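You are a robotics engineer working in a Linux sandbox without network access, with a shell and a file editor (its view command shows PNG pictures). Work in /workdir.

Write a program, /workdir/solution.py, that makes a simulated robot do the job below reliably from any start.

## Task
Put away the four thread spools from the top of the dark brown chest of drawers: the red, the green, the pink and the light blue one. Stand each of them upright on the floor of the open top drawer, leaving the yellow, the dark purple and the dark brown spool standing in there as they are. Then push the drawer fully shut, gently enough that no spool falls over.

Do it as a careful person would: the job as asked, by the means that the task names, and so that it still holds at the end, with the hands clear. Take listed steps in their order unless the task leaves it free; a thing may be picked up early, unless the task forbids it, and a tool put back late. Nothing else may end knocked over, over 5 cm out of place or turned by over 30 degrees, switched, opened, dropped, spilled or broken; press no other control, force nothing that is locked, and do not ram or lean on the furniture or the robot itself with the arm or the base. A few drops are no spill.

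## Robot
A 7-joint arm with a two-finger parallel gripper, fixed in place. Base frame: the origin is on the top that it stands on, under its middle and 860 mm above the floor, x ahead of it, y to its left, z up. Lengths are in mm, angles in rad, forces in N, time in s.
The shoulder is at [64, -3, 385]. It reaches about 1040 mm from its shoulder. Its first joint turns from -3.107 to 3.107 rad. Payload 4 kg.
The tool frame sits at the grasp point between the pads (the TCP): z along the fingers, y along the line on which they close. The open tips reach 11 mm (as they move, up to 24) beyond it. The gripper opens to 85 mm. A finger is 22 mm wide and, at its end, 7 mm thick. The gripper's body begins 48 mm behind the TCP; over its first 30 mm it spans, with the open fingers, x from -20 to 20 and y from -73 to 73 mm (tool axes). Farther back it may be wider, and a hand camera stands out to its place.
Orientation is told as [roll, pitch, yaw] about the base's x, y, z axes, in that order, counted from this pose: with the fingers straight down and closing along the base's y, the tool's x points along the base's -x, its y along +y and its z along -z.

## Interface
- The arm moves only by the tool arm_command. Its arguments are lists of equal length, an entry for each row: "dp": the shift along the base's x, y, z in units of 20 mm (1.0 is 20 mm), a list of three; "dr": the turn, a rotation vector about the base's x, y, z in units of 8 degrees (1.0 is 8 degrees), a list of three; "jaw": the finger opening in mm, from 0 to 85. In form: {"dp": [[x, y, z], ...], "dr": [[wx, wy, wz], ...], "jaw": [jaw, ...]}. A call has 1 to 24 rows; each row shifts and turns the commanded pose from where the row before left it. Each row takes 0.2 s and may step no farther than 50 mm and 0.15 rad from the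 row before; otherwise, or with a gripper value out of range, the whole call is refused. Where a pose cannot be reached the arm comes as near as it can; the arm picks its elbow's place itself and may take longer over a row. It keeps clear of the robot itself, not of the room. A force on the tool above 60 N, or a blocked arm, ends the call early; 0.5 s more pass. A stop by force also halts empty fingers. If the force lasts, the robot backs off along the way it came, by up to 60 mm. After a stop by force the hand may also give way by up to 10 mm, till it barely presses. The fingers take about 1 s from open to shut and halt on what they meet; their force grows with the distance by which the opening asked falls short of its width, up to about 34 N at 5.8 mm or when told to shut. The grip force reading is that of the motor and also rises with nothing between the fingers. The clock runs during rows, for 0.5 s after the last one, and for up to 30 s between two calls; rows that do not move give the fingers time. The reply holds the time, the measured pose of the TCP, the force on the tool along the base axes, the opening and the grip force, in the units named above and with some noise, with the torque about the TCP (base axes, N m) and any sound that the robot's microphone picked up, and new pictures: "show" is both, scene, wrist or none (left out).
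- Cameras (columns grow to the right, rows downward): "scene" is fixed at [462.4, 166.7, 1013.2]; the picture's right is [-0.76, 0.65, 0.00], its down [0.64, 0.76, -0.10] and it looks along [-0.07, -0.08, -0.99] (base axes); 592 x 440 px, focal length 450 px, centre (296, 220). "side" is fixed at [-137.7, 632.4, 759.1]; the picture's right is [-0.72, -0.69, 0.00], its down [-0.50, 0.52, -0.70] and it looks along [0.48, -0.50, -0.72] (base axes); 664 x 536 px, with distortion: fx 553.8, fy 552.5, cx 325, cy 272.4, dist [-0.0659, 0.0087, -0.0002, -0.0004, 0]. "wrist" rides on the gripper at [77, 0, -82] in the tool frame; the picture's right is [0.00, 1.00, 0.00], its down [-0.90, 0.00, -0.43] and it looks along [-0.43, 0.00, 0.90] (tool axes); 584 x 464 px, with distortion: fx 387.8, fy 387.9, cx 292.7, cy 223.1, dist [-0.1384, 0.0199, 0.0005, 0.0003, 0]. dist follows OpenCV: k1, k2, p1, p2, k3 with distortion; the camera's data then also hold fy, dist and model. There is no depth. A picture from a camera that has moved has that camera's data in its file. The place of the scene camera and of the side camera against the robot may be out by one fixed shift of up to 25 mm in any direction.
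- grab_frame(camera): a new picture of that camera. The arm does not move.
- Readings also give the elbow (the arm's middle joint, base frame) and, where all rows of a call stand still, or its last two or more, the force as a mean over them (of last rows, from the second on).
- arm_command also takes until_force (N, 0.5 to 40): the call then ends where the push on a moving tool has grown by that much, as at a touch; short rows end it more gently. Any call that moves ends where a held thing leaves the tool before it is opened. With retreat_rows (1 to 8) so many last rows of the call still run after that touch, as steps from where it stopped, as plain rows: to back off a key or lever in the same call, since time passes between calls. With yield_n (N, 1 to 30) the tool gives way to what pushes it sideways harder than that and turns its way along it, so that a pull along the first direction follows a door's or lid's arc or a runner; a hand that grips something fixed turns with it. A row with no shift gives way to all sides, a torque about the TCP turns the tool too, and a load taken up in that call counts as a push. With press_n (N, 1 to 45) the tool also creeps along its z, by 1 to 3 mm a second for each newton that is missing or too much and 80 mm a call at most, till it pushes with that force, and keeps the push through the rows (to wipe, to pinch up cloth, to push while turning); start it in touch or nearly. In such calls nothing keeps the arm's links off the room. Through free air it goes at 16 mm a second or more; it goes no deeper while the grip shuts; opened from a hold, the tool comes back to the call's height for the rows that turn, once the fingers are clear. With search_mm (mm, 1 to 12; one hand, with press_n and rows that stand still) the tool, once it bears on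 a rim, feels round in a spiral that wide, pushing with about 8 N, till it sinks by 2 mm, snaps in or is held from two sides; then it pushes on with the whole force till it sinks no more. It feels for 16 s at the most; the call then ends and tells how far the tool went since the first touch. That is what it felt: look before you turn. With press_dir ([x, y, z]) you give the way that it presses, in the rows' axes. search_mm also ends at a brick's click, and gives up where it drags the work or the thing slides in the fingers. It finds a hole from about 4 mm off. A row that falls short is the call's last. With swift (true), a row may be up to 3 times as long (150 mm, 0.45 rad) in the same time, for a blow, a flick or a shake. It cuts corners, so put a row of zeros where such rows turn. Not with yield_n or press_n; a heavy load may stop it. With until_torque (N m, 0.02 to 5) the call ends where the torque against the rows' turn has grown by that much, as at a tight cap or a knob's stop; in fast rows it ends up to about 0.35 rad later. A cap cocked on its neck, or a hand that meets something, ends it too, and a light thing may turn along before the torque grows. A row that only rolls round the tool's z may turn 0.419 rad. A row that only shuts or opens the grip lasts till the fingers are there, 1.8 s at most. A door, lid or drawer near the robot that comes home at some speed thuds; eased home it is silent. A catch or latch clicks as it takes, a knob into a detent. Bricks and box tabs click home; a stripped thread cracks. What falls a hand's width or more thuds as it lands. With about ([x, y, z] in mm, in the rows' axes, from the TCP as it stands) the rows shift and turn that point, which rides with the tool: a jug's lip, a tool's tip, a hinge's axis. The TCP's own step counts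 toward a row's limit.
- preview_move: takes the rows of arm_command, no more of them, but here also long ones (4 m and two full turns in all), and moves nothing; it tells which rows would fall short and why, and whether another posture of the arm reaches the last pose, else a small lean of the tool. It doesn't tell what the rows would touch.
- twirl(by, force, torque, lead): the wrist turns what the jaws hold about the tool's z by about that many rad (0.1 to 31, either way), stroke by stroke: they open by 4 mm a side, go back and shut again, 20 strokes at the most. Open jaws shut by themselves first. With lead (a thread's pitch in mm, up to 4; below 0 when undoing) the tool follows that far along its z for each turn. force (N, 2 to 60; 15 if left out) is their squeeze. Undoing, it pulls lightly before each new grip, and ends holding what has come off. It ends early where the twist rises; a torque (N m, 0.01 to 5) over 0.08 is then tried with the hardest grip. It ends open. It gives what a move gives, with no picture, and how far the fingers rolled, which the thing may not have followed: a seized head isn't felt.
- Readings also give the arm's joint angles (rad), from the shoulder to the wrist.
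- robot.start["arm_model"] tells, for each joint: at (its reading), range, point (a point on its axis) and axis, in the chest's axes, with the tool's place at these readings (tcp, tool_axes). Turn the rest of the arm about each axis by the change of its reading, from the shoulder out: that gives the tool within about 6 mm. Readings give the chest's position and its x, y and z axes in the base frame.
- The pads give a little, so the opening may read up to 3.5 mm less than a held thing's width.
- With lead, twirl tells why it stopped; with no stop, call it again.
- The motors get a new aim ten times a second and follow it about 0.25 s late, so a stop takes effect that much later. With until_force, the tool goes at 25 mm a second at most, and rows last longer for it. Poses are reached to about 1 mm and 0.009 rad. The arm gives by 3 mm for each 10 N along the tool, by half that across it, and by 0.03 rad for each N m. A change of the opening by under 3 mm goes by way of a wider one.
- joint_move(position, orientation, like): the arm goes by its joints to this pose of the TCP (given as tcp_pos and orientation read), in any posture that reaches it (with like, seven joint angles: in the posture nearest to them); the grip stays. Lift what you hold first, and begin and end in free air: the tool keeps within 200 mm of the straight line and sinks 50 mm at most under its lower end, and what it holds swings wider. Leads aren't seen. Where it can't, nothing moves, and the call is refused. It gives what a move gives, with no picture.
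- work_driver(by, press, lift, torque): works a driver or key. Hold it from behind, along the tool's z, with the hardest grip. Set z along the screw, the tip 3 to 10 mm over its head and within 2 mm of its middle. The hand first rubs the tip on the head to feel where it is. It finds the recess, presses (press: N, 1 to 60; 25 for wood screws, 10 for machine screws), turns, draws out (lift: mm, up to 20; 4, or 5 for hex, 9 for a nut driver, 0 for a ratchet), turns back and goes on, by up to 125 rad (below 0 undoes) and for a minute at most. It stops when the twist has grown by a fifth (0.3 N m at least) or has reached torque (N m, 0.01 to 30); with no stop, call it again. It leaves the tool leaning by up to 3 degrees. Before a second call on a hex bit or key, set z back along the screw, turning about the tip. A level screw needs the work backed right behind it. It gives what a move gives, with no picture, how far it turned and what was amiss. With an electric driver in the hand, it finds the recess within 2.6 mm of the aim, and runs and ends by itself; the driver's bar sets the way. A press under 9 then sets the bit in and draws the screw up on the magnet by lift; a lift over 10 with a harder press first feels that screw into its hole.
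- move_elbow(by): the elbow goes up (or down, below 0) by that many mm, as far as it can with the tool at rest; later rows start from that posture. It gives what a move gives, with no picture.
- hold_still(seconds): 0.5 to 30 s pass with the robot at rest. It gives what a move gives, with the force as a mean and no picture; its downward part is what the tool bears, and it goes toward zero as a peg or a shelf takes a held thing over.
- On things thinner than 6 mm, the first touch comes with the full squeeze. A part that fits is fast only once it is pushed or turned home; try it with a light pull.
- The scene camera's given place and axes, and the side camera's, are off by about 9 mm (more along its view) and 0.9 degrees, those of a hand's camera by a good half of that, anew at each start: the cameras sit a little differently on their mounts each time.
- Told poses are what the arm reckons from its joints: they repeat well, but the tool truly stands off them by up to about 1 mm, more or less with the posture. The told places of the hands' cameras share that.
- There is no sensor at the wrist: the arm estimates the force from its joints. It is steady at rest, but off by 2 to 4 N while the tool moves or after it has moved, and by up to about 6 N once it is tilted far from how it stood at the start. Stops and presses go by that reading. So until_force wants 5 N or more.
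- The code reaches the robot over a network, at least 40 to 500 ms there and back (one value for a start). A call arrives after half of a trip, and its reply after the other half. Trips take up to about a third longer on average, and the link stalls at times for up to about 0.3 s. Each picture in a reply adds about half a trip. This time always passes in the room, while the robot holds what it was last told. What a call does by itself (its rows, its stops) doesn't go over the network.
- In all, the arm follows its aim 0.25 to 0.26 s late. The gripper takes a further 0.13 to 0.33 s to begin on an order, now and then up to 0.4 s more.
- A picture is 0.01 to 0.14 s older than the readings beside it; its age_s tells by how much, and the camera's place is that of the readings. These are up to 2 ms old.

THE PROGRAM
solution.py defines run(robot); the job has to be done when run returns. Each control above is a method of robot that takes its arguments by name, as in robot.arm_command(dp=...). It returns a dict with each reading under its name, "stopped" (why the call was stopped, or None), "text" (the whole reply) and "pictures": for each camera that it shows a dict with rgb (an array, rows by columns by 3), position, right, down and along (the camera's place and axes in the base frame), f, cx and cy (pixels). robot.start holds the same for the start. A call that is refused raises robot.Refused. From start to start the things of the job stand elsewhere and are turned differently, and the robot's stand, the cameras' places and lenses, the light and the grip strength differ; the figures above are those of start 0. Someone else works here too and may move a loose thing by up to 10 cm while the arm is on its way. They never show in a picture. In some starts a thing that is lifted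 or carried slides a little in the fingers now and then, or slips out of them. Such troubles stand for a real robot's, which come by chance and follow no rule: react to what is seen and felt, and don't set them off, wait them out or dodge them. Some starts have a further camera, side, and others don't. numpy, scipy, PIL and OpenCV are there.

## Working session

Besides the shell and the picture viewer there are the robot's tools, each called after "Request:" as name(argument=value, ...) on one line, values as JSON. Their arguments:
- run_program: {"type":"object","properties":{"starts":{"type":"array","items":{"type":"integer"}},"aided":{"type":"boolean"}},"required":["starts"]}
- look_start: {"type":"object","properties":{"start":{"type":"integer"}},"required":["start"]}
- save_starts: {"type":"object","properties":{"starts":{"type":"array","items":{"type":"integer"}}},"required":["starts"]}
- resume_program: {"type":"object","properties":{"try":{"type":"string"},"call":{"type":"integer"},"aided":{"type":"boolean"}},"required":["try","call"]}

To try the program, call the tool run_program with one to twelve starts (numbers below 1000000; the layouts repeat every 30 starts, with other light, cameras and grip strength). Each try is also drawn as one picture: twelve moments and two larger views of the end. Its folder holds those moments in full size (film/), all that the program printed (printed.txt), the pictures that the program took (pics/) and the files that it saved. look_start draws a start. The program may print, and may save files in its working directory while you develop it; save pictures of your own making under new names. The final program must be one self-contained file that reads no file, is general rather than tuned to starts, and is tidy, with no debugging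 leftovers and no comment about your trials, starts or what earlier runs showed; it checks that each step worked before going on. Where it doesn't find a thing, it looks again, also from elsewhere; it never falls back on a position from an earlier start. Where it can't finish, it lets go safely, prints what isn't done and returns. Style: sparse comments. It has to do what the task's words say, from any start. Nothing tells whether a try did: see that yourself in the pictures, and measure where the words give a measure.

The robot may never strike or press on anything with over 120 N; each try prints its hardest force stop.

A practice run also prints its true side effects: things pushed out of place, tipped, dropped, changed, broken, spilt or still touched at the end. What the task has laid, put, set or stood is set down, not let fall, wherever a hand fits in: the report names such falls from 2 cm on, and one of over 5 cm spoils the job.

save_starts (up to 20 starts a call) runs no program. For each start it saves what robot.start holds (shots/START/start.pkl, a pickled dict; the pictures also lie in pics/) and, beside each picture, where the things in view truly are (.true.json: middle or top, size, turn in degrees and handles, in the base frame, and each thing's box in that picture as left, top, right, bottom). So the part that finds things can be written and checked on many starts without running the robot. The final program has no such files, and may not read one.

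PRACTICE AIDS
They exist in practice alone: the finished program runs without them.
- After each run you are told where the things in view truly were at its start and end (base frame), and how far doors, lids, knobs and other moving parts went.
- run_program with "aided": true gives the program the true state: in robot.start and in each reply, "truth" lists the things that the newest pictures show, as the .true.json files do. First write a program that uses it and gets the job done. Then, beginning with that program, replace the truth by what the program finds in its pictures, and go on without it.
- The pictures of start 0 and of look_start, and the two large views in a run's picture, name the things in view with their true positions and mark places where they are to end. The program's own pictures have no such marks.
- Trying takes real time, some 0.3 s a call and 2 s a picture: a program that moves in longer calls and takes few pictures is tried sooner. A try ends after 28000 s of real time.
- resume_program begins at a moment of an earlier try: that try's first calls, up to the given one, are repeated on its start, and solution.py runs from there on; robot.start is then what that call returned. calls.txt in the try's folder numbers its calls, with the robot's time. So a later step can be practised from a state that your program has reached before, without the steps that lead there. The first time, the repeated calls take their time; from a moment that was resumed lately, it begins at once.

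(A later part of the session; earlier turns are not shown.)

Request:
run_program(starts=[634478,733617,857520,484511,75439,615885,461140,3274,31128,451782,209461,566646])

```text
start 634478: the program ran to its end; ended at 238 s after 99 calls; force stops 0; side effects: none; picture: runs/019_start634478/film.png
truly, at the start (base frame, mm): thread spool middle [750.0, -86.0, 23.0], turned 3.0 degrees; top chest drawer inside top [350.0, 193.0, -217.0], turned 180.0 degrees; thread spool middle [812.0, 87.0, 23.0], turned -93.0 degrees; thread spool middle [793.0, 1.0, 23.0], turned 30.0 degrees; thread spool middle [630.0, 3.0, 23.0], turned -119.0 degrees; top chest drawer middle [350.0, 256.0, -169.0], slid to 300.0 (shut 0.0, open 343.0); kettle lid middle [614.0, -121.0, 215.0], turned to -0.0 degrees (shut 0.0, open 82.0); kettle middle [586.0, -120.0, 114.0], turned 180.0 degrees; kettle switch middle [562.0, -24.0, 38.0], turned to 0.0 degrees (shut 0.0, open 14.0); kettle base middle [618.0, -120.0, 12.0], turned 180.0 degrees; kettle base plug middle [420.0, -338.0, 140.0], turned 180.0 degrees; kettle base cord middle [478.0, -286.0, 23.0]; desk lamp plug middle [270.0, -338.0, 140.0], turned 180.0 degrees; desk lamp cord middle [198.0, -226.0, 38.0]
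truly, at the end (base frame, mm): thread spool middle [360.0, -95.0, -195.0], turned 2.0 degrees; thread spool middle [435.0, -67.0, -195.0], turned -92.0 degrees; thread spool middle [359.0, -21.0, -195.0], turned 29.0 degrees; thread spool middle [660.0, -65.0, -195.0], turned -123.0 degrees; top chest drawer middle [350.0, -44.0, -169.0], slid to -0.0 (shut 0.0, open 343.0); kettle switch middle [562.0, -24.0, 38.0], turned to 0.0 degrees (shut 0.0, open 14.0); kettle middle [586.0, -120.0, 114.0], turned 180.0 degrees; thread spool middle [180.0, -47.0, -195.0], turned 150.0 degrees; kettle base middle [618.0, -120.0, 12.0], turned 180.0 degrees; kettle lid middle [614.0, -121.0, 215.0], turned to -0.0 degrees (shut 0.0, open 82.0); thread spool middle [290.0, -137.0, -195.0], turned -12.0 degrees; desk lamp cord middle [198.0, -226.0, 38.0]; thread spool middle [560.0, -67.0, -195.0], turned 5.0 degrees
truly, parts that move: top chest drawer slides from 0 (shut) to 343 (open) mm: 300 at the start, -0 to 300 on the way, -0 at the end; kettle lid turns from 0 (shut) to 82 (open) degrees: -0 at the start, -0 to -0 on the way, -0 at the end; kettle switch turns from 0 (shut) to 14 (open) degrees: 0 at the start, 0 to 0 on the way, 0 at the end; middle chest drawer slides from 0 (shut) to 343 (open) mm: 0 at the start, 0 to 0 on the way, 0 at the end
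All the spools stand in the drawer.
The drawer is shut.

start 733617: the program ran to its end; ended at 202 s after 99 calls; force stops 0; side effects: none; picture: runs/019_start733617/film.png
truly, at the start (base frame, mm): thread spool middle [370.0, -23.0, 23.0], turned 105.0 degrees; top chest drawer inside top [350.0, 193.0, -217.0], turned 180.0 degrees; thread spool middle [761.0, -49.0, 23.0], turned -37.0 degrees; thread spool middle [478.0, 24.0, 23.0], turned 40.0 degrees; thread spool middle [310.0, 47.0, 23.0], turned -134.0 degrees; top chest drawer middle [350.0, 256.0, -169.0], slid to 300.0 (shut 0.0, open 343.0); kettle switch middle [562.0, -24.0, 38.0], turned to 0.0 degrees (shut 0.0, open 14.0); kettle lid middle [614.0, -121.0, 215.0], turned to -0.0 degrees (shut 0.0, open 82.0)
truly, at the end (base frame, mm): thread spool middle [344.0, -64.0, -195.0], turned 111.0 degrees; thread spool middle [495.0, -19.0, -195.0], turned -36.0 degrees; thread spool middle [658.0, -61.0, -195.0], turned 82.0 degrees; thread spool middle [435.0, -65.0, -195.0], turned -133.0 degrees; top chest drawer middle [350.0, -44.0, -169.0], slid to -0.0 (shut 0.0, open 343.0); kettle switch middle [562.0, -24.0, 38.0], turned to 0.0 degrees (shut 0.0, open 14.0); kettle middle [586.0, -120.0, 114.0], turned 180.0 degrees; thread spool middle [180.0, -47.0, -195.0], turned 150.0 degrees; kettle base middle [618.0, -120.0, 12.0], turned 180.0 degrees; kettle lid middle [614.0, -121.0, 215.0], turned to -0.0 degrees (shut 0.0, open 82.0); thread spool middle [290.0, -137.0, -195.0], turned -12.0 degrees; desk lamp cord middle [198.0, -226.0, 38.0]; thread spool middle [560.0, -67.0, -195.0], turned 5.0 degrees
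truly, parts that move: top chest drawer slides from 0 (shut) to 343 (open) mm: 300 at the start, -0 to 300 on the way, -0 at the end; kettle switch turns from 0 (shut) to 14 (open) degrees: 0 at the start, 0 to 0 on the way, 0 at the end; kettle lid turns from 0 (shut) to 82 (open) degrees: -0 at the start, -0 to -0 on the way, -0 at the end; middle chest drawer slides from 0 (shut) to 343 (open) mm: 0 at the start, 0 to 0 on the way, 0 at the end
All the spools stand in the drawer.
The drawer is shut.

start 857520: the program ran to its end; ended at 210 s after 103 calls; force stops 0; side effects: none; picture: runs/019_start857520/film.png
truly, at the start (base frame, mm): thread spool middle [415.0, 99.0, 23.0], turned 93.0 degrees; top chest drawer inside top [350.0, 193.0, -217.0], turned 180.0 degrees; thread spool middle [685.0, 82.0, 23.0], turned -43.0 degrees; thread spool middle [506.0, 15.0, 23.0], turned 123.0 degrees; thread spool middle [391.0, -15.0, 23.0], turned 66.0 degrees; top chest drawer middle [350.0, 256.0, -169.0], slid to 300.0 (shut 0.0, open 343.0); kettle switch middle [562.0, -24.0, 38.0], turned to 0.0 degrees (shut 0.0, open 14.0)
truly, at the end (base frame, mm): thread spool middle [658.0, -63.0, -195.0], turned 134.0 degrees; thread spool middle [436.0, -65.0, -195.0], turned -43.0 degrees; thread spool middle [344.0, -65.0, -195.0], turned 137.0 degrees; thread spool middle [496.0, -19.0, -195.0], turned 67.0 degrees; top chest drawer middle [350.0, -44.0, -169.0], slid to -0.0 (shut 0.0, open 343.0); kettle switch middle [562.0, -24.0, 38.0], turned to 0.0 degrees (shut 0.0, open 14.0); kettle middle [586.0, -120.0, 114.0], turned 180.0 degrees; thread spool middle [180.0, -47.0, -195.0], turned 150.0 degrees; kettle base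 middle [618.0, -120.0, 12.0], turned 180.0 degrees; kettle lid middle [614.0, -121.0, 215.0], turned to -0.0 degrees (shut 0.0, open 82.0); thread spool middle [290.0, -137.0, -195.0], turned -12.0 degrees; desk lamp cord middle [198.0, -226.0, 38.0]; thread spool middle [560.0, -67.0, -195.0], turned 5.0 degrees
truly, parts that move: top chest drawer slides from 0 (shut) to 343 (open) mm: 300 at the start, -0 to 300 on the way, -0 at the end; kettle switch turns from 0 (shut) to 14 (open) degrees: 0 at the start, 0 to 0 on the way, 0 at the end; kettle lid turns from 0 (shut) to 82 (open) degrees: -0 at the start, -0 to -0 on the way, -0 at the end; middle chest drawer slides from 0 (shut) to 343 (open) mm: 0 at the start, 0 to 0 on the way, 0 at the end
All the spools stand in the drawer.
The drawer is shut.

start 484511: the program ran to its end; ended at 213 s after 91 calls; force stops 0; side effects: none; picture: runs/019_start484511/film.png
truly, at the start (base frame, mm): thread spool middle [383.0, 54.0, 23.0], turned 93.0 degrees; top chest drawer inside top [350.0, 193.0, -217.0], turned 180.0 degrees; thread spool middle [466.0, 54.0, 23.0], turned 157.0 degrees; thread spool middle [779.0, -177.0, 23.0], turned -48.0 degrees; thread spool middle [530.0, 78.0, 23.0], turned 162.0 degrees; top chest drawer middle [350.0, 256.0, -169.0], slid to 300.0 (shut 0.0, open 343.0)
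truly, at the end (base frame, mm): thread spool middle [658.0, -65.0, -195.0], turned 137.0 degrees; thread spool middle [360.0, -21.0, -195.0], turned 158.0 degrees; thread spool middle [493.0, -21.0, -195.0], turned 18.0 degrees; thread spool middle [435.0, -65.0, -195.0], turned 178.0 degrees; top chest drawer middle [350.0, -44.0, -169.0], slid to -0.0 (shut 0.0, open 343.0); kettle switch middle [562.0, -24.0, 38.0], turned to 0.0 degrees (shut 0.0, open 14.0); kettle middle [586.0, -120.0, 114.0], turned 180.0 degrees; thread spool middle [180.0, -47.0, -195.0], turned 150.0 degrees; kettle base middle [618.0, -120.0, 12.0], turned 180.0 degrees; kettle lid middle [614.0, -121.0, 215.0], turned to -0.0 degrees (shut 0.0, open 82.0); thread spool middle [290.0, -137.0, -195.0], turned -12.0 degrees; desk lamp cord middle [198.0, -226.0, 38.0]; thread spool middle [560.0, -67.0, -195.0], turned 5.0 degrees
truly, parts that move: top chest drawer slides from 0 (shut) to 343 (open) mm: 300 at the start, -0 to 300 on the way, -0 at the end; kettle lid turns from 0 (shut) to 82 (open) degrees: -0 at the start, -0 to -0 on the way, -0 at the end; kettle switch turns from 0 (shut) to 14 (open) degrees: 0 at the start, 0 to 0 on the way, 0 at the end; middle chest drawer slides from 0 (shut) to 343 (open) mm: 0 at the start, 0 to 0 on the way, 0 at the end
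All the spools stand in the drawer.
The drawer is shut.

start 75439: the program ran to its end; ended at 227 s after 96 calls; force stops 0; side effects: none; picture: runs/019_start75439/film.png
truly, at the start (base frame, mm): thread spool middle [363.0, 458.0, 23.0], turned -157.0 degrees; top chest drawer inside top [111.0, 384.0, -217.0], turned -135.0 degrees; thread spool middle [370.0, 385.0, 23.0], turned -40.0 degrees; thread spool middle [593.0, 476.0, 23.0], turned 64.0 degrees; thread spool middle [165.0, 209.0, 23.0], turned 35.0 degrees; top chest drawer middle [66.0, 429.0, -169.0], slid to 300.0 (shut 0.0, open 343.0); kettle switch middle [414.0, 381.0, 38.0], turned to 0.0 degrees (shut 0.0, open 14.0)
truly, at the end (base frame, mm): thread spool middle [355.0, 265.0, -195.0], turned -173.0 degrees; thread spool middle [533.0, 402.0, -195.0], turned -55.0 degrees; thread spool middle [367.0, 338.0, -195.0], turned -101.0 degrees; thread spool middle [269.0, 240.0, -195.0], turned 50.0 degrees; top chest drawer middle [279.0, 216.0, -169.0], slid to -0.0 (shut 0.0, open 343.0); kettle switch middle [414.0, 381.0, 38.0], turned to 0.0 degrees (shut 0.0, open 14.0); kettle middle [500.0, 330.0, 114.0], turned -135.0 degrees; thread spool middle [160.0, 94.0, -195.0], turned -165.0 degrees; kettle base middle [522.0, 352.0, 12.0], turned -135.0 degrees; kettle lid middle [520.0, 349.0, 215.0], turned to -0.0 degrees (shut 0.0, open 82.0); thread spool middle [302.0, 108.0, -195.0], turned 33.0 degrees; thread spool middle [443.0, 349.0, -195.0], turned 50.0 degrees; desk lamp cord middle [300.0, -20.0, 38.0]
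truly, parts that move: top chest drawer slides from 0 (shut) to 343 (open) mm: 300 at the start, -0 to 300 on the way, -0 at the end; kettle switch turns from 0 (shut) to 14 (open) degrees: 0 at the start, 0 to 0 on the way, 0 at the end; kettle lid turns from 0 (shut) to 82 (open) degrees: -0 at the start, -0 to -0 on the way, -0 at the end; middle chest drawer slides from 0 (shut) to 343 (open) mm: 0 at the start, 0 to 0 on the way, 0 at the end
All the spools stand in the drawer.
The drawer is shut.

start 615885: the program ran to its end; ended at 244 s after 99 calls; force stops 0; side effects: none; picture: runs/019_start615885/film.png
truly, at the start (base frame, mm): thread spool middle [347.0, 32.0, 23.0], turned 75.0 degrees; top chest drawer inside top [300.0, 193.0, -217.0], turned 180.0 degrees; thread spool middle [704.0, 38.0, 23.0], turned 67.0 degrees; thread spool middle [713.0, -68.0, 23.0], turned -61.0 degrees; thread spool middle [596.0, 56.0, 23.0], turned -165.0 degrees; top chest drawer middle [300.0, 256.0, -169.0], slid to 300.0 (shut 0.0, open 343.0); kettle lid middle [564.0, -121.0, 215.0], turned to -0.0 degrees (shut 0.0, open 82.0); kettle middle [536.0, -120.0, 114.0], turned 180.0 degrees; kettle base plug middle [370.0, -338.0, 140.0], turned 180.0 degrees; kettle base middle [568.0, -120.0, 12.0], turned 180.0 degrees; kettle switch middle [512.0, -24.0, 38.0], turned to 0.0 degrees (shut 0.0, open 14.0); kettle base cord middle [428.0, -286.0, 23.0]; desk lamp plug middle [220.0, -338.0, 140.0], turned 180.0 degrees
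truly, at the end (base frame, mm): thread spool middle [295.0, -52.0, -195.0], turned 74.0 degrees; thread spool middle [609.0, -65.0, -195.0], turned 128.0 degrees; thread spool middle [444.0, -21.0, -195.0], turned -47.0 degrees; thread spool middle [383.0, -65.0, -195.0], turned -148.0 degrees; top chest drawer middle [300.0, -44.0, -169.0], slid to -0.0 (shut 0.0, open 343.0); kettle switch middle [512.0, -24.0, 38.0], turned to 0.0 degrees (shut 0.0, open 14.0); kettle middle [536.0, -120.0, 114.0], turned 180.0 degrees; thread spool middle [130.0, -47.0, -195.0], turned 150.0 degrees; kettle base middle [568.0, -120.0, 12.0], turned 180.0 degrees; kettle lid middle [564.0, -121.0, 215.0], turned to -0.0 degrees (shut 0.0, open 82.0); thread spool middle [240.0, -137.0, -195.0], turned -12.0 degrees; desk lamp cord middle [148.0, -226.0, 38.0]; thread spool middle [510.0, -67.0, -195.0], turned 5.0 degrees
truly, parts that move: top chest drawer slides from 0 (shut) to 343 (open) mm: 300 at the start, -0 to 300 on the way, -0 at the end; kettle lid turns from 0 (shut) to 82 (open) degrees: -0 at the start, -0 to -0 on the way, -0 at the end; kettle switch turns from 0 (shut) to 14 (open) degrees: 0 at the start, 0 to 0 on the way, 0 at the end; middle chest drawer slides from 0 (shut) to 343 (open) mm: 0 at the start, 0 to 0 on the way, 0 at the end
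All the spools stand in the drawer.
The drawer is shut.

start 461140: the program ran to its end; ended at 216 s after 107 calls; force stops 0; side effects: none; picture: runs/019_start461140/film.png
truly, at the start (base frame, mm): thread spool middle [692.0, 6.0, 23.0], turned 135.0 degrees; top chest drawer inside top [350.0, 193.0, -217.0], turned 180.0 degrees; thread spool middle [573.0, 79.0, 23.0], turned 87.0 degrees; thread spool middle [711.0, 63.0, 23.0], turned 63.0 degrees; thread spool middle [242.0, -21.0, 23.0], turned -100.0 degrees; top chest drawer middle [350.0, 256.0, -169.0], slid to 300.0 (shut 0.0, open 343.0); kettle switch middle [562.0, -24.0, 38.0], turned to 0.0 degrees (shut 0.0, open 14.0); thread spool middle [560.0, 233.0, -195.0], turned 5.0 degrees; thread spool middle [290.0, 163.0, -195.0], turned -12.0 degrees; thread spool middle [180.0, 253.0, -195.0], turned 150.0 degrees; kettle middle [586.0, -120.0, 114.0], turned 180.0 degrees; kettle lid middle [614.0, -121.0, 215.0], turned to -0.0 degrees (shut 0.0, open 82.0); kettle base middle [618.0, -120.0, 12.0], turned 180.0 degrees
truly, at the end (base frame, mm): thread spool middle [344.0, -63.0, -195.0], turned 143.0 degrees; thread spool middle [436.0, -63.0, -195.0], turned 99.0 degrees; thread spool middle [658.0, -64.0, -195.0], turned 63.0 degrees; thread spool middle [493.0, -21.0, -195.0], turned -119.0 degrees; top chest drawer middle [350.0, -44.0, -169.0], slid to -0.0 (shut 0.0, open 343.0); kettle switch middle [562.0, -24.0, 38.0], turned to 0.0 degrees (shut 0.0, open 14.0); kettle middle [586.0, -120.0, 114.0], turned 180.0 degrees; thread spool middle [180.0, -47.0, -195.0], turned 150.0 degrees; kettle base middle [618.0, -120.0, 12.0], turned 180.0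 degrees; kettle lid middle [614.0, -121.0, 215.0], turned to -0.0 degrees (shut 0.0, open 82.0); thread spool middle [290.0, -137.0, -195.0], turned -12.0 degrees; desk lamp cord middle [198.0, -226.0, 38.0]; thread spool middle [560.0, -67.0, -195.0], turned 5.0 degrees
truly, parts that move: top chest drawer slides from 0 (shut) to 343 (open) mm: 300 at the start, -0 to 300 on the way, -0 at the end; kettle switch turns from 0 (shut) to 14 (open) degrees: 0 at the start, 0 to 0 on the way, 0 at the end; kettle lid turns from 0 (shut) to 82 (open) degrees: -0 at the start, -0 to -0 on the way, -0 at the end
The pink spool slipped out of the fingers.
All the spools stand in the drawer.
The drawer is shut.

start 3274: the program ran to its end; ended at 280 s after 128 calls; force stops 0; side effects: none; picture: runs/019_start3274/film.png
truly, at the start (base frame, mm): thread spool middle [552.0, 66.0, 23.0], turned -161.0 degrees; top chest drawer inside top [350.0, 193.0, -217.0], turned 180.0 degrees; thread spool middle [764.0, -110.0, 23.0], turned -177.0 degrees; thread spool middle [699.0, 48.0, 23.0], turned -116.0 degrees; thread spool middle [498.0, 35.0, 23.0], turned -122.0 degrees; top chest drawer middle [350.0, 256.0, -169.0], slid to 300.0 (shut 0.0, open 343.0); kettle base plug middle [420.0, -338.0, 140.0], turned 180.0 degrees; desk lamp plug middle [270.0, -338.0, 140.0], turned 180.0 degrees; kettle lid middle [614.0, -121.0, 215.0], turned to -0.0 degrees (shut 0.0, open 82.0); kettle base cord middle [478.0, -286.0, 23.0]; desk lamp cord middle [198.0, -226.0, 38.0]; kettle middle [586.0, -120.0, 114.0], turned 180.0 degrees; desk lamp middle [-11.0, -245.0, 228.0], turned -90.0 degrees; kettle switch middle [562.0, -24.0, 38.0],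 turned to 0.0 degrees (shut 0.0, open 14.0); kettle base middle [618.0, -120.0, 12.0], turned 180.0 degrees
truly, at the end (base frame, mm): thread spool middle [435.0, -66.0, -195.0], turned -161.0 degrees; thread spool middle [490.0, 6.0, -195.0], turned 98.0 degrees; thread spool middle [359.0, -20.0, -195.0], turned -112.0 degrees; thread spool middle [660.0, -64.0, -195.0], turned -173.0 degrees; top chest drawer middle [350.0, -44.0, -169.0], slid to -0.0 (shut 0.0, open 343.0); kettle switch middle [562.0, -24.0, 38.0], turned to 0.0 degrees (shut 0.0, open 14.0); kettle middle [586.0, -120.0, 114.0], turned 180.0 degrees; thread spool middle [180.0, -47.0, -195.0], turned 150.0 degrees; kettle base middle [618.0, -120.0, 12.0], turned 180.0 degrees; kettle lid middle [614.0, -121.0, 215.0], turned to -0.0 degrees (shut 0.0, open 82.0); thread spool middle [290.0, -137.0, -195.0], turned -12.0 degrees; thread spool middle [560.0, -67.0, -195.0], turned 5.0 degrees; desk lamp cord middle [198.0, -226.0, 38.0]
truly, parts that move: top chest drawer slides from 0 (shut) to 343 (open) mm: 300 at the start, -0 to 300 on the way, -0 at the end; kettle lid turns from 0 (shut) to 82 (open) degrees: -0 at the start, -0 to -0 on the way, -0 at the end; kettle switch turns from 0 (shut) to 14 (open) degrees: 0 at the start, 0 to 0 on the way, 0 at the end; middle chest drawer slides from 0 (shut) to 343 (open) mm: 0 at the start, 0 to 0 on the way, 0 at the end
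The green spool slipped out of the fingers.
All the spools stand in the drawer.
The drawer is shut.

start 31128: the program ran to its end; ended at 275 s after 109 calls; force stops 0; side effects: none; picture: runs/019_start31128/film.png
truly, at the start (base frame, mm): thread spool middle [478.0, 63.0, 23.0], turned 48.0 degrees; top chest drawer inside top [350.0, 193.0, -217.0], turned 180.0 degrees; thread spool middle [355.0, -84.0, 23.0], turned 145.0 degrees; thread spool middle [811.0, -55.0, 23.0], turned 61.0 degrees; thread spool middle [366.0, -171.0, 23.0], turned 84.0 degrees; top chest drawer middle [350.0, 256.0, -169.0], slid to 300.0 (shut 0.0, open 343.0); kettle lid middle [615.0, -121.0, 215.0], turned to -0.0 degrees (shut 0.0, open 82.0); kettle middle [587.0, -120.0, 114.0], turned -180.0 degrees; kettle switch middle [563.0, -23.0, 38.0], turned to 0.0 degrees (shut 0.0, open 14.0); kettle base plug middle [420.0, -338.0, 140.0], turned -180.0 degrees; kettle base middle [618.0, -120.0, 12.0], turned -180.0 degrees; kettle base cord middle [478.0, -286.0, 23.0]; desk lamp plug middle [270.0, -338.0, 140.0], turned -180.0 degrees; desk lamp cord middle [198.0, -226.0, 38.0]
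truly, at the end (base frame, mm): thread spool middle [433.0, -67.0, -195.0], turned 46.0 degrees; thread spool middle [343.0, -51.0, -195.0], turned 132.0 degrees; thread spool middle [659.0, -65.0, -195.0], turned 37.0 degrees; thread spool middle [493.0, -22.0, -195.0], turned 113.0 degrees; top chest drawer middle [350.0, -44.0, -169.0], slid to -0.0 (shut 0.0, open 343.0); kettle switch middle [563.0, -23.0, 38.0], turned to 0.0 degrees (shut 0.0, open 14.0); kettle middle [587.0, -120.0, 114.0], turned -180.0 degrees; thread spool middle [180.0, -47.0, -195.0], turned 150.0 degrees; kettle base middle [618.0, -120.0, 12.0], turned -180.0 degrees; kettle lid middle [615.0, -121.0, 215.0], turned to -0.0 degrees (shut 0.0, open 82.0); thread spool middle [290.0, -137.0, -195.0], turned -12.0 degrees; desk lamp cord middle [198.0, -226.0, 38.0]; thread spool middle [560.0, -67.0, -195.0], turned 5.0 degrees
truly, parts that move: top chest drawer slides from 0 (shut) to 343 (open) mm: 300 at the start, -0 to 300 on the way, -0 at the end; kettle lid turns from 0 (shut) to 82 (open) degrees: -0 at the start, -0 to -0 on the way, -0 at the end; kettle switch turns from 0 (shut) to 14 (open) degrees: 0 at the start, 0 to 0 on the way, 0 at the end; middle chest drawer slides from 0 (shut) to 343 (open) mm: 0 at the start, 0 to 0 on the way, 0 at the end
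All the spools stand in the drawer.
The drawer is shut.

start 451782: the program ran to its end; ended at 223 s after 104 calls; force stops 0; side effects: none; picture: runs/019_start451782/film.png
truly, at the start (base frame, mm): thread spool middle [365.0, -171.0, 23.0], turned 162.0 degrees; top chest drawer inside top [350.0, 193.0, -217.0], turned 180.0 degrees; thread spool middle [487.0, 93.0, 23.0], turned -157.0 degrees; thread spool middle [540.0, 32.0, 23.0], turned -11.0 degrees; thread spool middle [290.0, -98.0, 23.0], turned -136.0 degrees; top chest drawer middle [350.0, 256.0, -169.0], slid to 300.0 (shut 0.0, open 343.0); kettle lid middle [614.0, -121.0, 215.0], turned to -0.0 degrees (shut 0.0, open 82.0); kettle switch middle [562.0, -24.0, 38.0], turned to 0.0 degrees (shut 0.0, open 14.0); kettle middle [586.0, -120.0, 114.0], turned 180.0 degrees; kettle base middle [618.0, -120.0, 12.0], turned 180.0 degrees
truly, at the end (base frame, mm): thread spool middle [491.0, -20.0, -195.0], turned -121.0 degrees; thread spool middle [433.0, -65.0, -195.0], turned -172.0 degrees; thread spool middle [656.0, -66.0, -195.0], turned -24.0 degrees; thread spool middle [343.0, -66.0, -195.0], turned -136.0 degrees; top chest drawer middle [350.0, -44.0, -169.0], slid to -0.0 (shut 0.0, open 343.0); kettle switch middle [562.0, -24.0, 38.0], turned to 0.0 degrees (shut 0.0, open 14.0); kettle middle [586.0, -120.0, 114.0], turned 180.0 degrees; thread spool middle [180.0, -47.0, -195.0], turned 150.0 degrees; kettle base middle [618.0, -120.0, 12.0], turned 180.0 degrees; kettle lid middle [614.0, -121.0, 215.0], turned to -0.0 degrees (shut 0.0, open 82.0); thread spool middle [290.0, -137.0, -195.0], turned -12.0 degrees; desk lamp cord middle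 [198.0, -226.0, 38.0]; thread spool middle [560.0, -67.0, -195.0], turned 5.0 degrees
truly, parts that move: top chest drawer slides from 0 (shut) to 343 (open) mm: 300 at the start, -0 to 300 on the way, -0 at the end; kettle lid turns from 0 (shut) to 82 (open) degrees: -0 at the start, -0 to -0 on the way, -0 at the end; kettle switch turns from 0 (shut) to 14 (open) degrees: 0 at the start, 0 to 0 on the way, 0 at the end; middle chest drawer slides from 0 (shut) to 343 (open) mm: 0 at the start, 0 to 0 on the way, 0 at the end; desk lamp switch slides from 0 (shut) to 2 (open) mm: -0 at the start, -0 to -0 on the way, -0 at the end
All the spools stand in the drawer.
The drawer is shut.

start 209461: the program ran to its end; ended at 235 s after 92 calls; force stops 0; side effects: none; picture: runs/019_start209461/film.png
truly, at the start (base frame, mm): thread spool middle [390.0, -41.0, 23.0], turned 15.0 degrees; top chest drawer inside top [350.0, 193.0, -217.0], turned 180.0 degrees; thread spool middle [747.0, 37.0, 23.0], turned -147.0 degrees; thread spool middle [801.0, -98.0, 23.0], turned 129.0 degrees; thread spool middle [326.0, -128.0, 23.0], turned 97.0 degrees; top chest drawer middle [350.0, 256.0, -169.0], slid to 300.0 (shut 0.0, open 343.0); kettle lid middle [614.0, -121.0, 215.0], turned to -0.0 degrees (shut 0.0, open 82.0); kettle middle [586.0, -120.0, 114.0], turned 180.0 degrees; kettle base plug middle [420.0, -338.0, 140.0], turned 180.0 degrees; kettle switch middle [562.0, -24.0, 38.0], turned to 0.0 degrees (shut 0.0, open 14.0); kettle base middle [618.0, -120.0, 12.0], turned 180.0 degrees; kettle base cord middle [478.0, -286.0, 23.0]; desk lamp plug middle [270.0, -338.0, 140.0], turned 180.0 degrees; desk lamp cord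 middle [198.0, -226.0, 38.0]
truly, at the end (base frame, mm): thread spool middle [658.0, -64.0, -195.0], turned 59.0 degrees; thread spool middle [434.0, -65.0, -195.0], turned -148.0 degrees; thread spool middle [344.0, -65.0, -195.0], turned 128.0 degrees; thread spool middle [495.0, -20.0, -195.0], turned 126.0 degrees; top chest drawer middle [350.0, -44.0, -169.0], slid to -0.0 (shut 0.0, open 343.0); kettle switch middle [562.0, -24.0, 38.0], turned to 0.0 degrees (shut 0.0, open 14.0); kettle middle [586.0, -120.0, 114.0], turned 180.0 degrees; thread spool middle [180.0, -47.0, -195.0], turned 150.0 degrees; kettle base middle [618.0, -120.0, 12.0], turned 180.0 degrees; kettle lid middle [614.0, -121.0, 215.0], turned to -0.0 degrees (shut 0.0, open 82.0); thread spool middle [290.0, -137.0, -195.0], turned -12.0 degrees; desk lamp cord middle [198.0, -226.0, 38.0]; thread spool middle [560.0, -67.0, -195.0], turned 5.0 degrees
truly, parts that move: top chest drawer slides from 0 (shut) to 343 (open) mm: 300 at the start, -0 to 300 on the way, -0 at the end; kettle lid turns from 0 (shut) to 82 (open) degrees: -0 at the start, -0 to -0 on the way, -0 at the end; kettle switch turns from 0 (shut) to 14 (open) degrees: 0 at the start, 0 to 0 on the way, 0 at the end; middle chest drawer slides from 0 (shut) to 343 (open) mm: 0 at the start, 0 to 0 on the way, 0 at the end
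All the spools stand in the drawer.
The drawer is shut.

start 566646: the program ran to its end; ended at 214 s after 90 calls; force stops 0; side effects: none; picture: runs/019_start566646/film.png
truly, at the start (base frame, mm): thread spool middle [339.0, 43.0, 23.0], turned -83.0 degrees; top chest drawer inside top [350.0, 193.0, -217.0], turned 180.0 degrees; thread spool middle [442.0, -111.0, 23.0], turned 111.0 degrees; thread spool middle [461.0, 12.0, 23.0], turned 113.0 degrees; thread spool middle [332.0, 91.0, 23.0], turned -111.0 degrees; top chest drawer middle [350.0, 256.0, -169.0], slid to 300.0 (shut 0.0, open 343.0)
truly, at the end (base frame, mm): thread spool middle [660.0, -67.0, -195.0], turned -39.0 degrees; thread spool middle [495.0, 7.0, -195.0], turned -174.0 degrees; thread spool middle [359.0, -22.0, -195.0], turned 112.0 degrees; thread spool middle [434.0, -65.0, -195.0], turned -112.0 degrees; top chest drawer middle [350.0, -44.0, -169.0], slid to -0.0 (shut 0.0, open 343.0); kettle switch middle [563.0, -23.0, 38.0], turned to 0.0 degrees (shut 0.0, open 14.0); kettle middle [587.0, -120.0, 114.0], turned -180.0 degrees; thread spool middle [180.0, -47.0, -195.0], turned 150.0 degrees; kettle base middle [618.0, -120.0, 12.0], turned -180.0 degrees; kettle lid middle [615.0, -121.0, 215.0], turned to -0.0 degrees (shut 0.0, open 82.0); thread spool middle [290.0, -137.0, -195.0], turned -12.0 degrees; desk lamp cord middle [198.0, -226.0, 38.0]; thread spool middle [560.0, -67.0, -195.0], turned 5.0 degrees
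truly, parts that move: top chest drawer slides from 0 (shut) to 343 (open) mm: 300 at the start, -0 to 300 on the way, -0 at the end; kettle lid turns from 0 (shut) to 82 (open) degrees: -0 at the start, -0 to -0 on the way, -0 at the end; kettle switch turns from 0 (shut) to 14 (open) degrees: 0 at the start, 0 to 0 on the way, 0 at the end; middle chest drawer slides from 0 (shut) to 343 (open) mm: 0 at the start, 0 to 0 on the way, 0 at the end; desk lamp switch slides from 0 (shut) to 2 (open) mm: -0 at the start, -0 to -0 on the way, -0 at the end
All the spools stand in the drawer.
The drawer is shut.
```

View /workdir/runs/019_start3274/film.png

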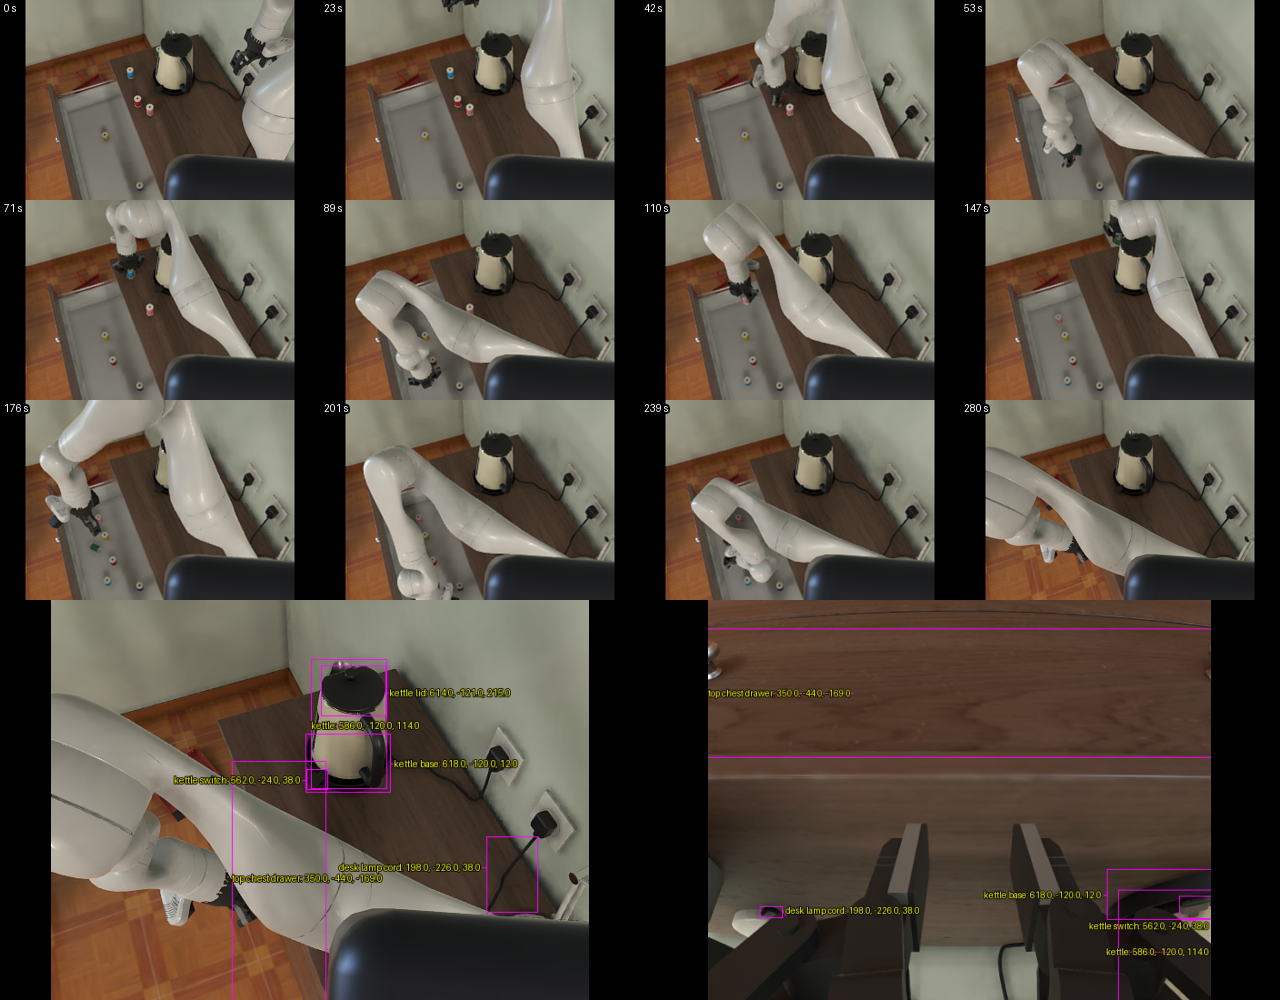

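View /workdir/runs/019_start461140/film.png

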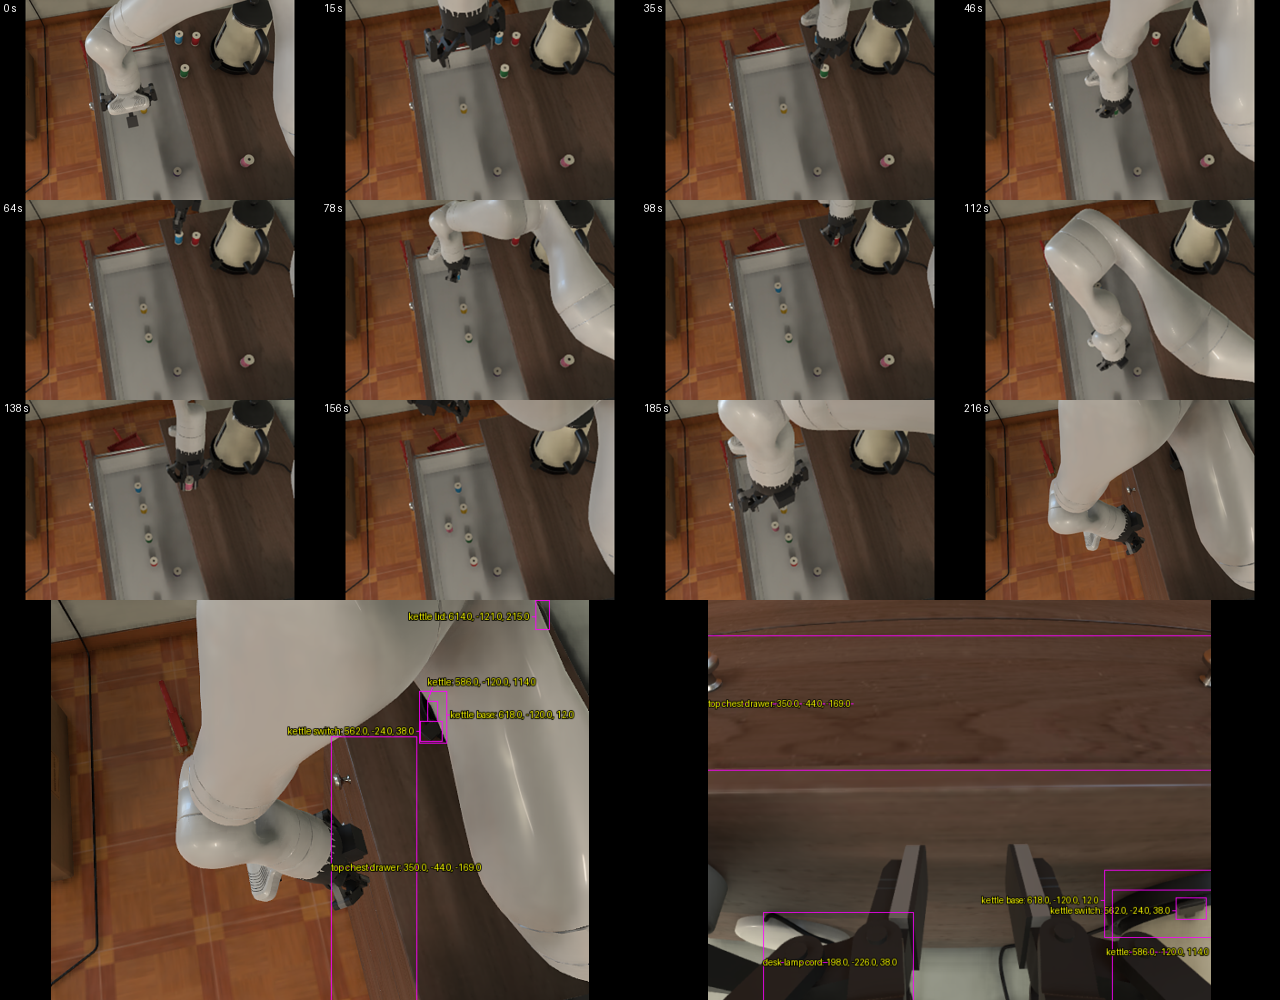

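```bash
cd /workdir && md5sum solution.py dev/clean_017.py && python3 -m py_compile solution.py && grep -nE "open\(|pickle|truth|debug|imwrite|\.save\(" solution.py; echo "---"; for d in runs/017_* runs/019_*; do echo "$d: $(grep -c slipped $d/printed.txt) slip(s); $(tr '\n' ' ' < $d/printed.txt)"; done; echo; ls runs/019_start3274; sed -n 1,200p runs/019_start3274/calls.txt | cut -c1-150 | tail -75
```

```text
8a4cfeb8c4c11d80b068ffa7b8a387f9  solution.py
8a4cfeb8c4c11d80b068ffa7b8a387f9  dev/clean_017.py
---
runs/017_start175352: 0 slip(s); All the spools stand in the drawer. The drawer is shut. 
runs/017_start22115: 0 slip(s); All the spools stand in the drawer. The drawer is shut. 
runs/017_start248728: 0 slip(s); All the spools stand in the drawer. The drawer is shut. 
runs/017_start303382: 0 slip(s); All the spools stand in the drawer. The drawer is shut. 
runs/017_start416313: 0 slip(s); All the spools stand in the drawer. The drawer is shut. 
runs/017_start507326: 0 slip(s); All the spools stand in the drawer. The drawer is shut. 
runs/017_start672143: 0 slip(s); All the spools stand in the drawer. The drawer is shut. 
runs/017_start702796: 1 slip(s); The green spool slipped out of the fingers. All the spools stand in the drawer. The drawer is shut. 
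runs/017_start721139: 1 slip(s); The green spool slipped out of the fingers. All the spools stand in the drawer. The drawer is shut. 
runs/017_start73697: 0 slip(s); All the spools stand in the drawer. The drawer is shut. 
runs/017_start739341: 0 slip(s); All the spools stand in the drawer. The drawer is shut. 
runs/017_start95844: 0 slip(s); All the spools stand in the drawer. The drawer is shut. 
runs/019_start209461: 0 slip(s); All the spools stand in the drawer. The drawer is shut. 
runs/019_start31128: 0 slip(s); All the spools stand in the drawer. The drawer is shut. 
runs/019_start3274: 1 slip(s); The green spool slipped out of the fingers. All the spools stand in the drawer. The drawer is shut. 
runs/019_start451782: 0 slip(s); All the spools stand in the drawer. The drawer is shut. 
runs/019_start461140: 1 slip(s); The pink spool slipped out of the fingers. All the spools stand in the drawer. The drawer is shut. 
runs/019_start484511: 0 slip(s); All the spools stand in the drawer. The drawer is shut. 
runs/019_start566646: 0 slip(s); All the spools stand in the drawer. The drawer is shut. 
runs/019_start615885: 0 slip(s); All the spools stand in the drawer. The drawer is shut. 
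runs/019_start634478: 0 slip(s); All the spools stand in the drawer. The drawer is shut. 
runs/019_start733617: 0 slip(s); All the spools stand in the drawer. The drawer is shut. 
runs/019_start75439: 0 slip(s); All the spools stand in the drawer. The drawer is shut. 
runs/019_start857520: 0 slip(s); All the spools stand in the drawer. The drawer is shut. 

calls.txt
film
film.png
pics
printed.txt
solution.py
54 102.3 s grab_frame
55 104.4 s arm_command
56 106.8 s arm_command
57 110.3 s arm_command
58 113.6 s arm_command
59 113.7 s grab_frame
60 115.8 s arm_command
61 119.0 s arm_command
62 120.4 s arm_command
63 122.5 s arm_command
64 122.6 s grab_frame
65 137.9 s arm_command
66 137.9 s grab_frame
67 139.4 s arm_command
68 140.8 s arm_command
69 143.3 s arm_command
70 143.4 s grab_frame
71 144.8 s arm_command
72 147.2 s arm_command
73 155.9 s arm_command
74 161.1 s arm_command
75 165.3 s arm_command
76 166.5 s arm_command
77 170.1 s hold_still
78 170.1 s grab_frame
79 172.3 s arm_command
80 175.9 s arm_command
81 179.2 s arm_command
82 179.3 s grab_frame
83 181.9 s arm_command
84 182.0 s grab_frame
85 186.4 s arm_command
86 186.5 s grab_frame
87 187.4 s arm_command
88 188.8 s arm_command
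89 191.3 s arm_command
90 191.4 s grab_frame
91 192.8 s arm_command
92 195.2 s arm_command
93 200.5 s arm_command
94 200.6 s grab_frame
95 202.7 s arm_command
96 205.9 s arm_command
97 207.1 s arm_command
98 209.2 s arm_command
99 209.3 s grab_frame
100 214.6 s arm_command
101 214.6 s grab_frame
102 217.4 s arm_command
103 217.4 s grab_frame
104 222.2 s arm_command
105 222.2 s grab_frame
106 223.2 s arm_command
107 224.6 s arm_command
108 227.2 s arm_command
109 227.2 s grab_frame
110 229.3 s arm_command
111 231.7 s arm_command
112 237.3 s arm_command
113 237.4 s grab_frame
114 239.4 s arm_command
115 242.7 s arm_command
116 243.8 s arm_command
117 245.9 s arm_command
118 246.0 s grab_frame
119 250.0 s arm_command
120 250.1 s grab_frame
121 252.7 s arm_command
122 252.7 s grab_frame
123 256.2 s arm_command
124 259.1 s arm_command
125 272.6 s arm_command
126 276.1 s arm_command
127 278.1 s arm_command
128 280.2 s arm_command
```

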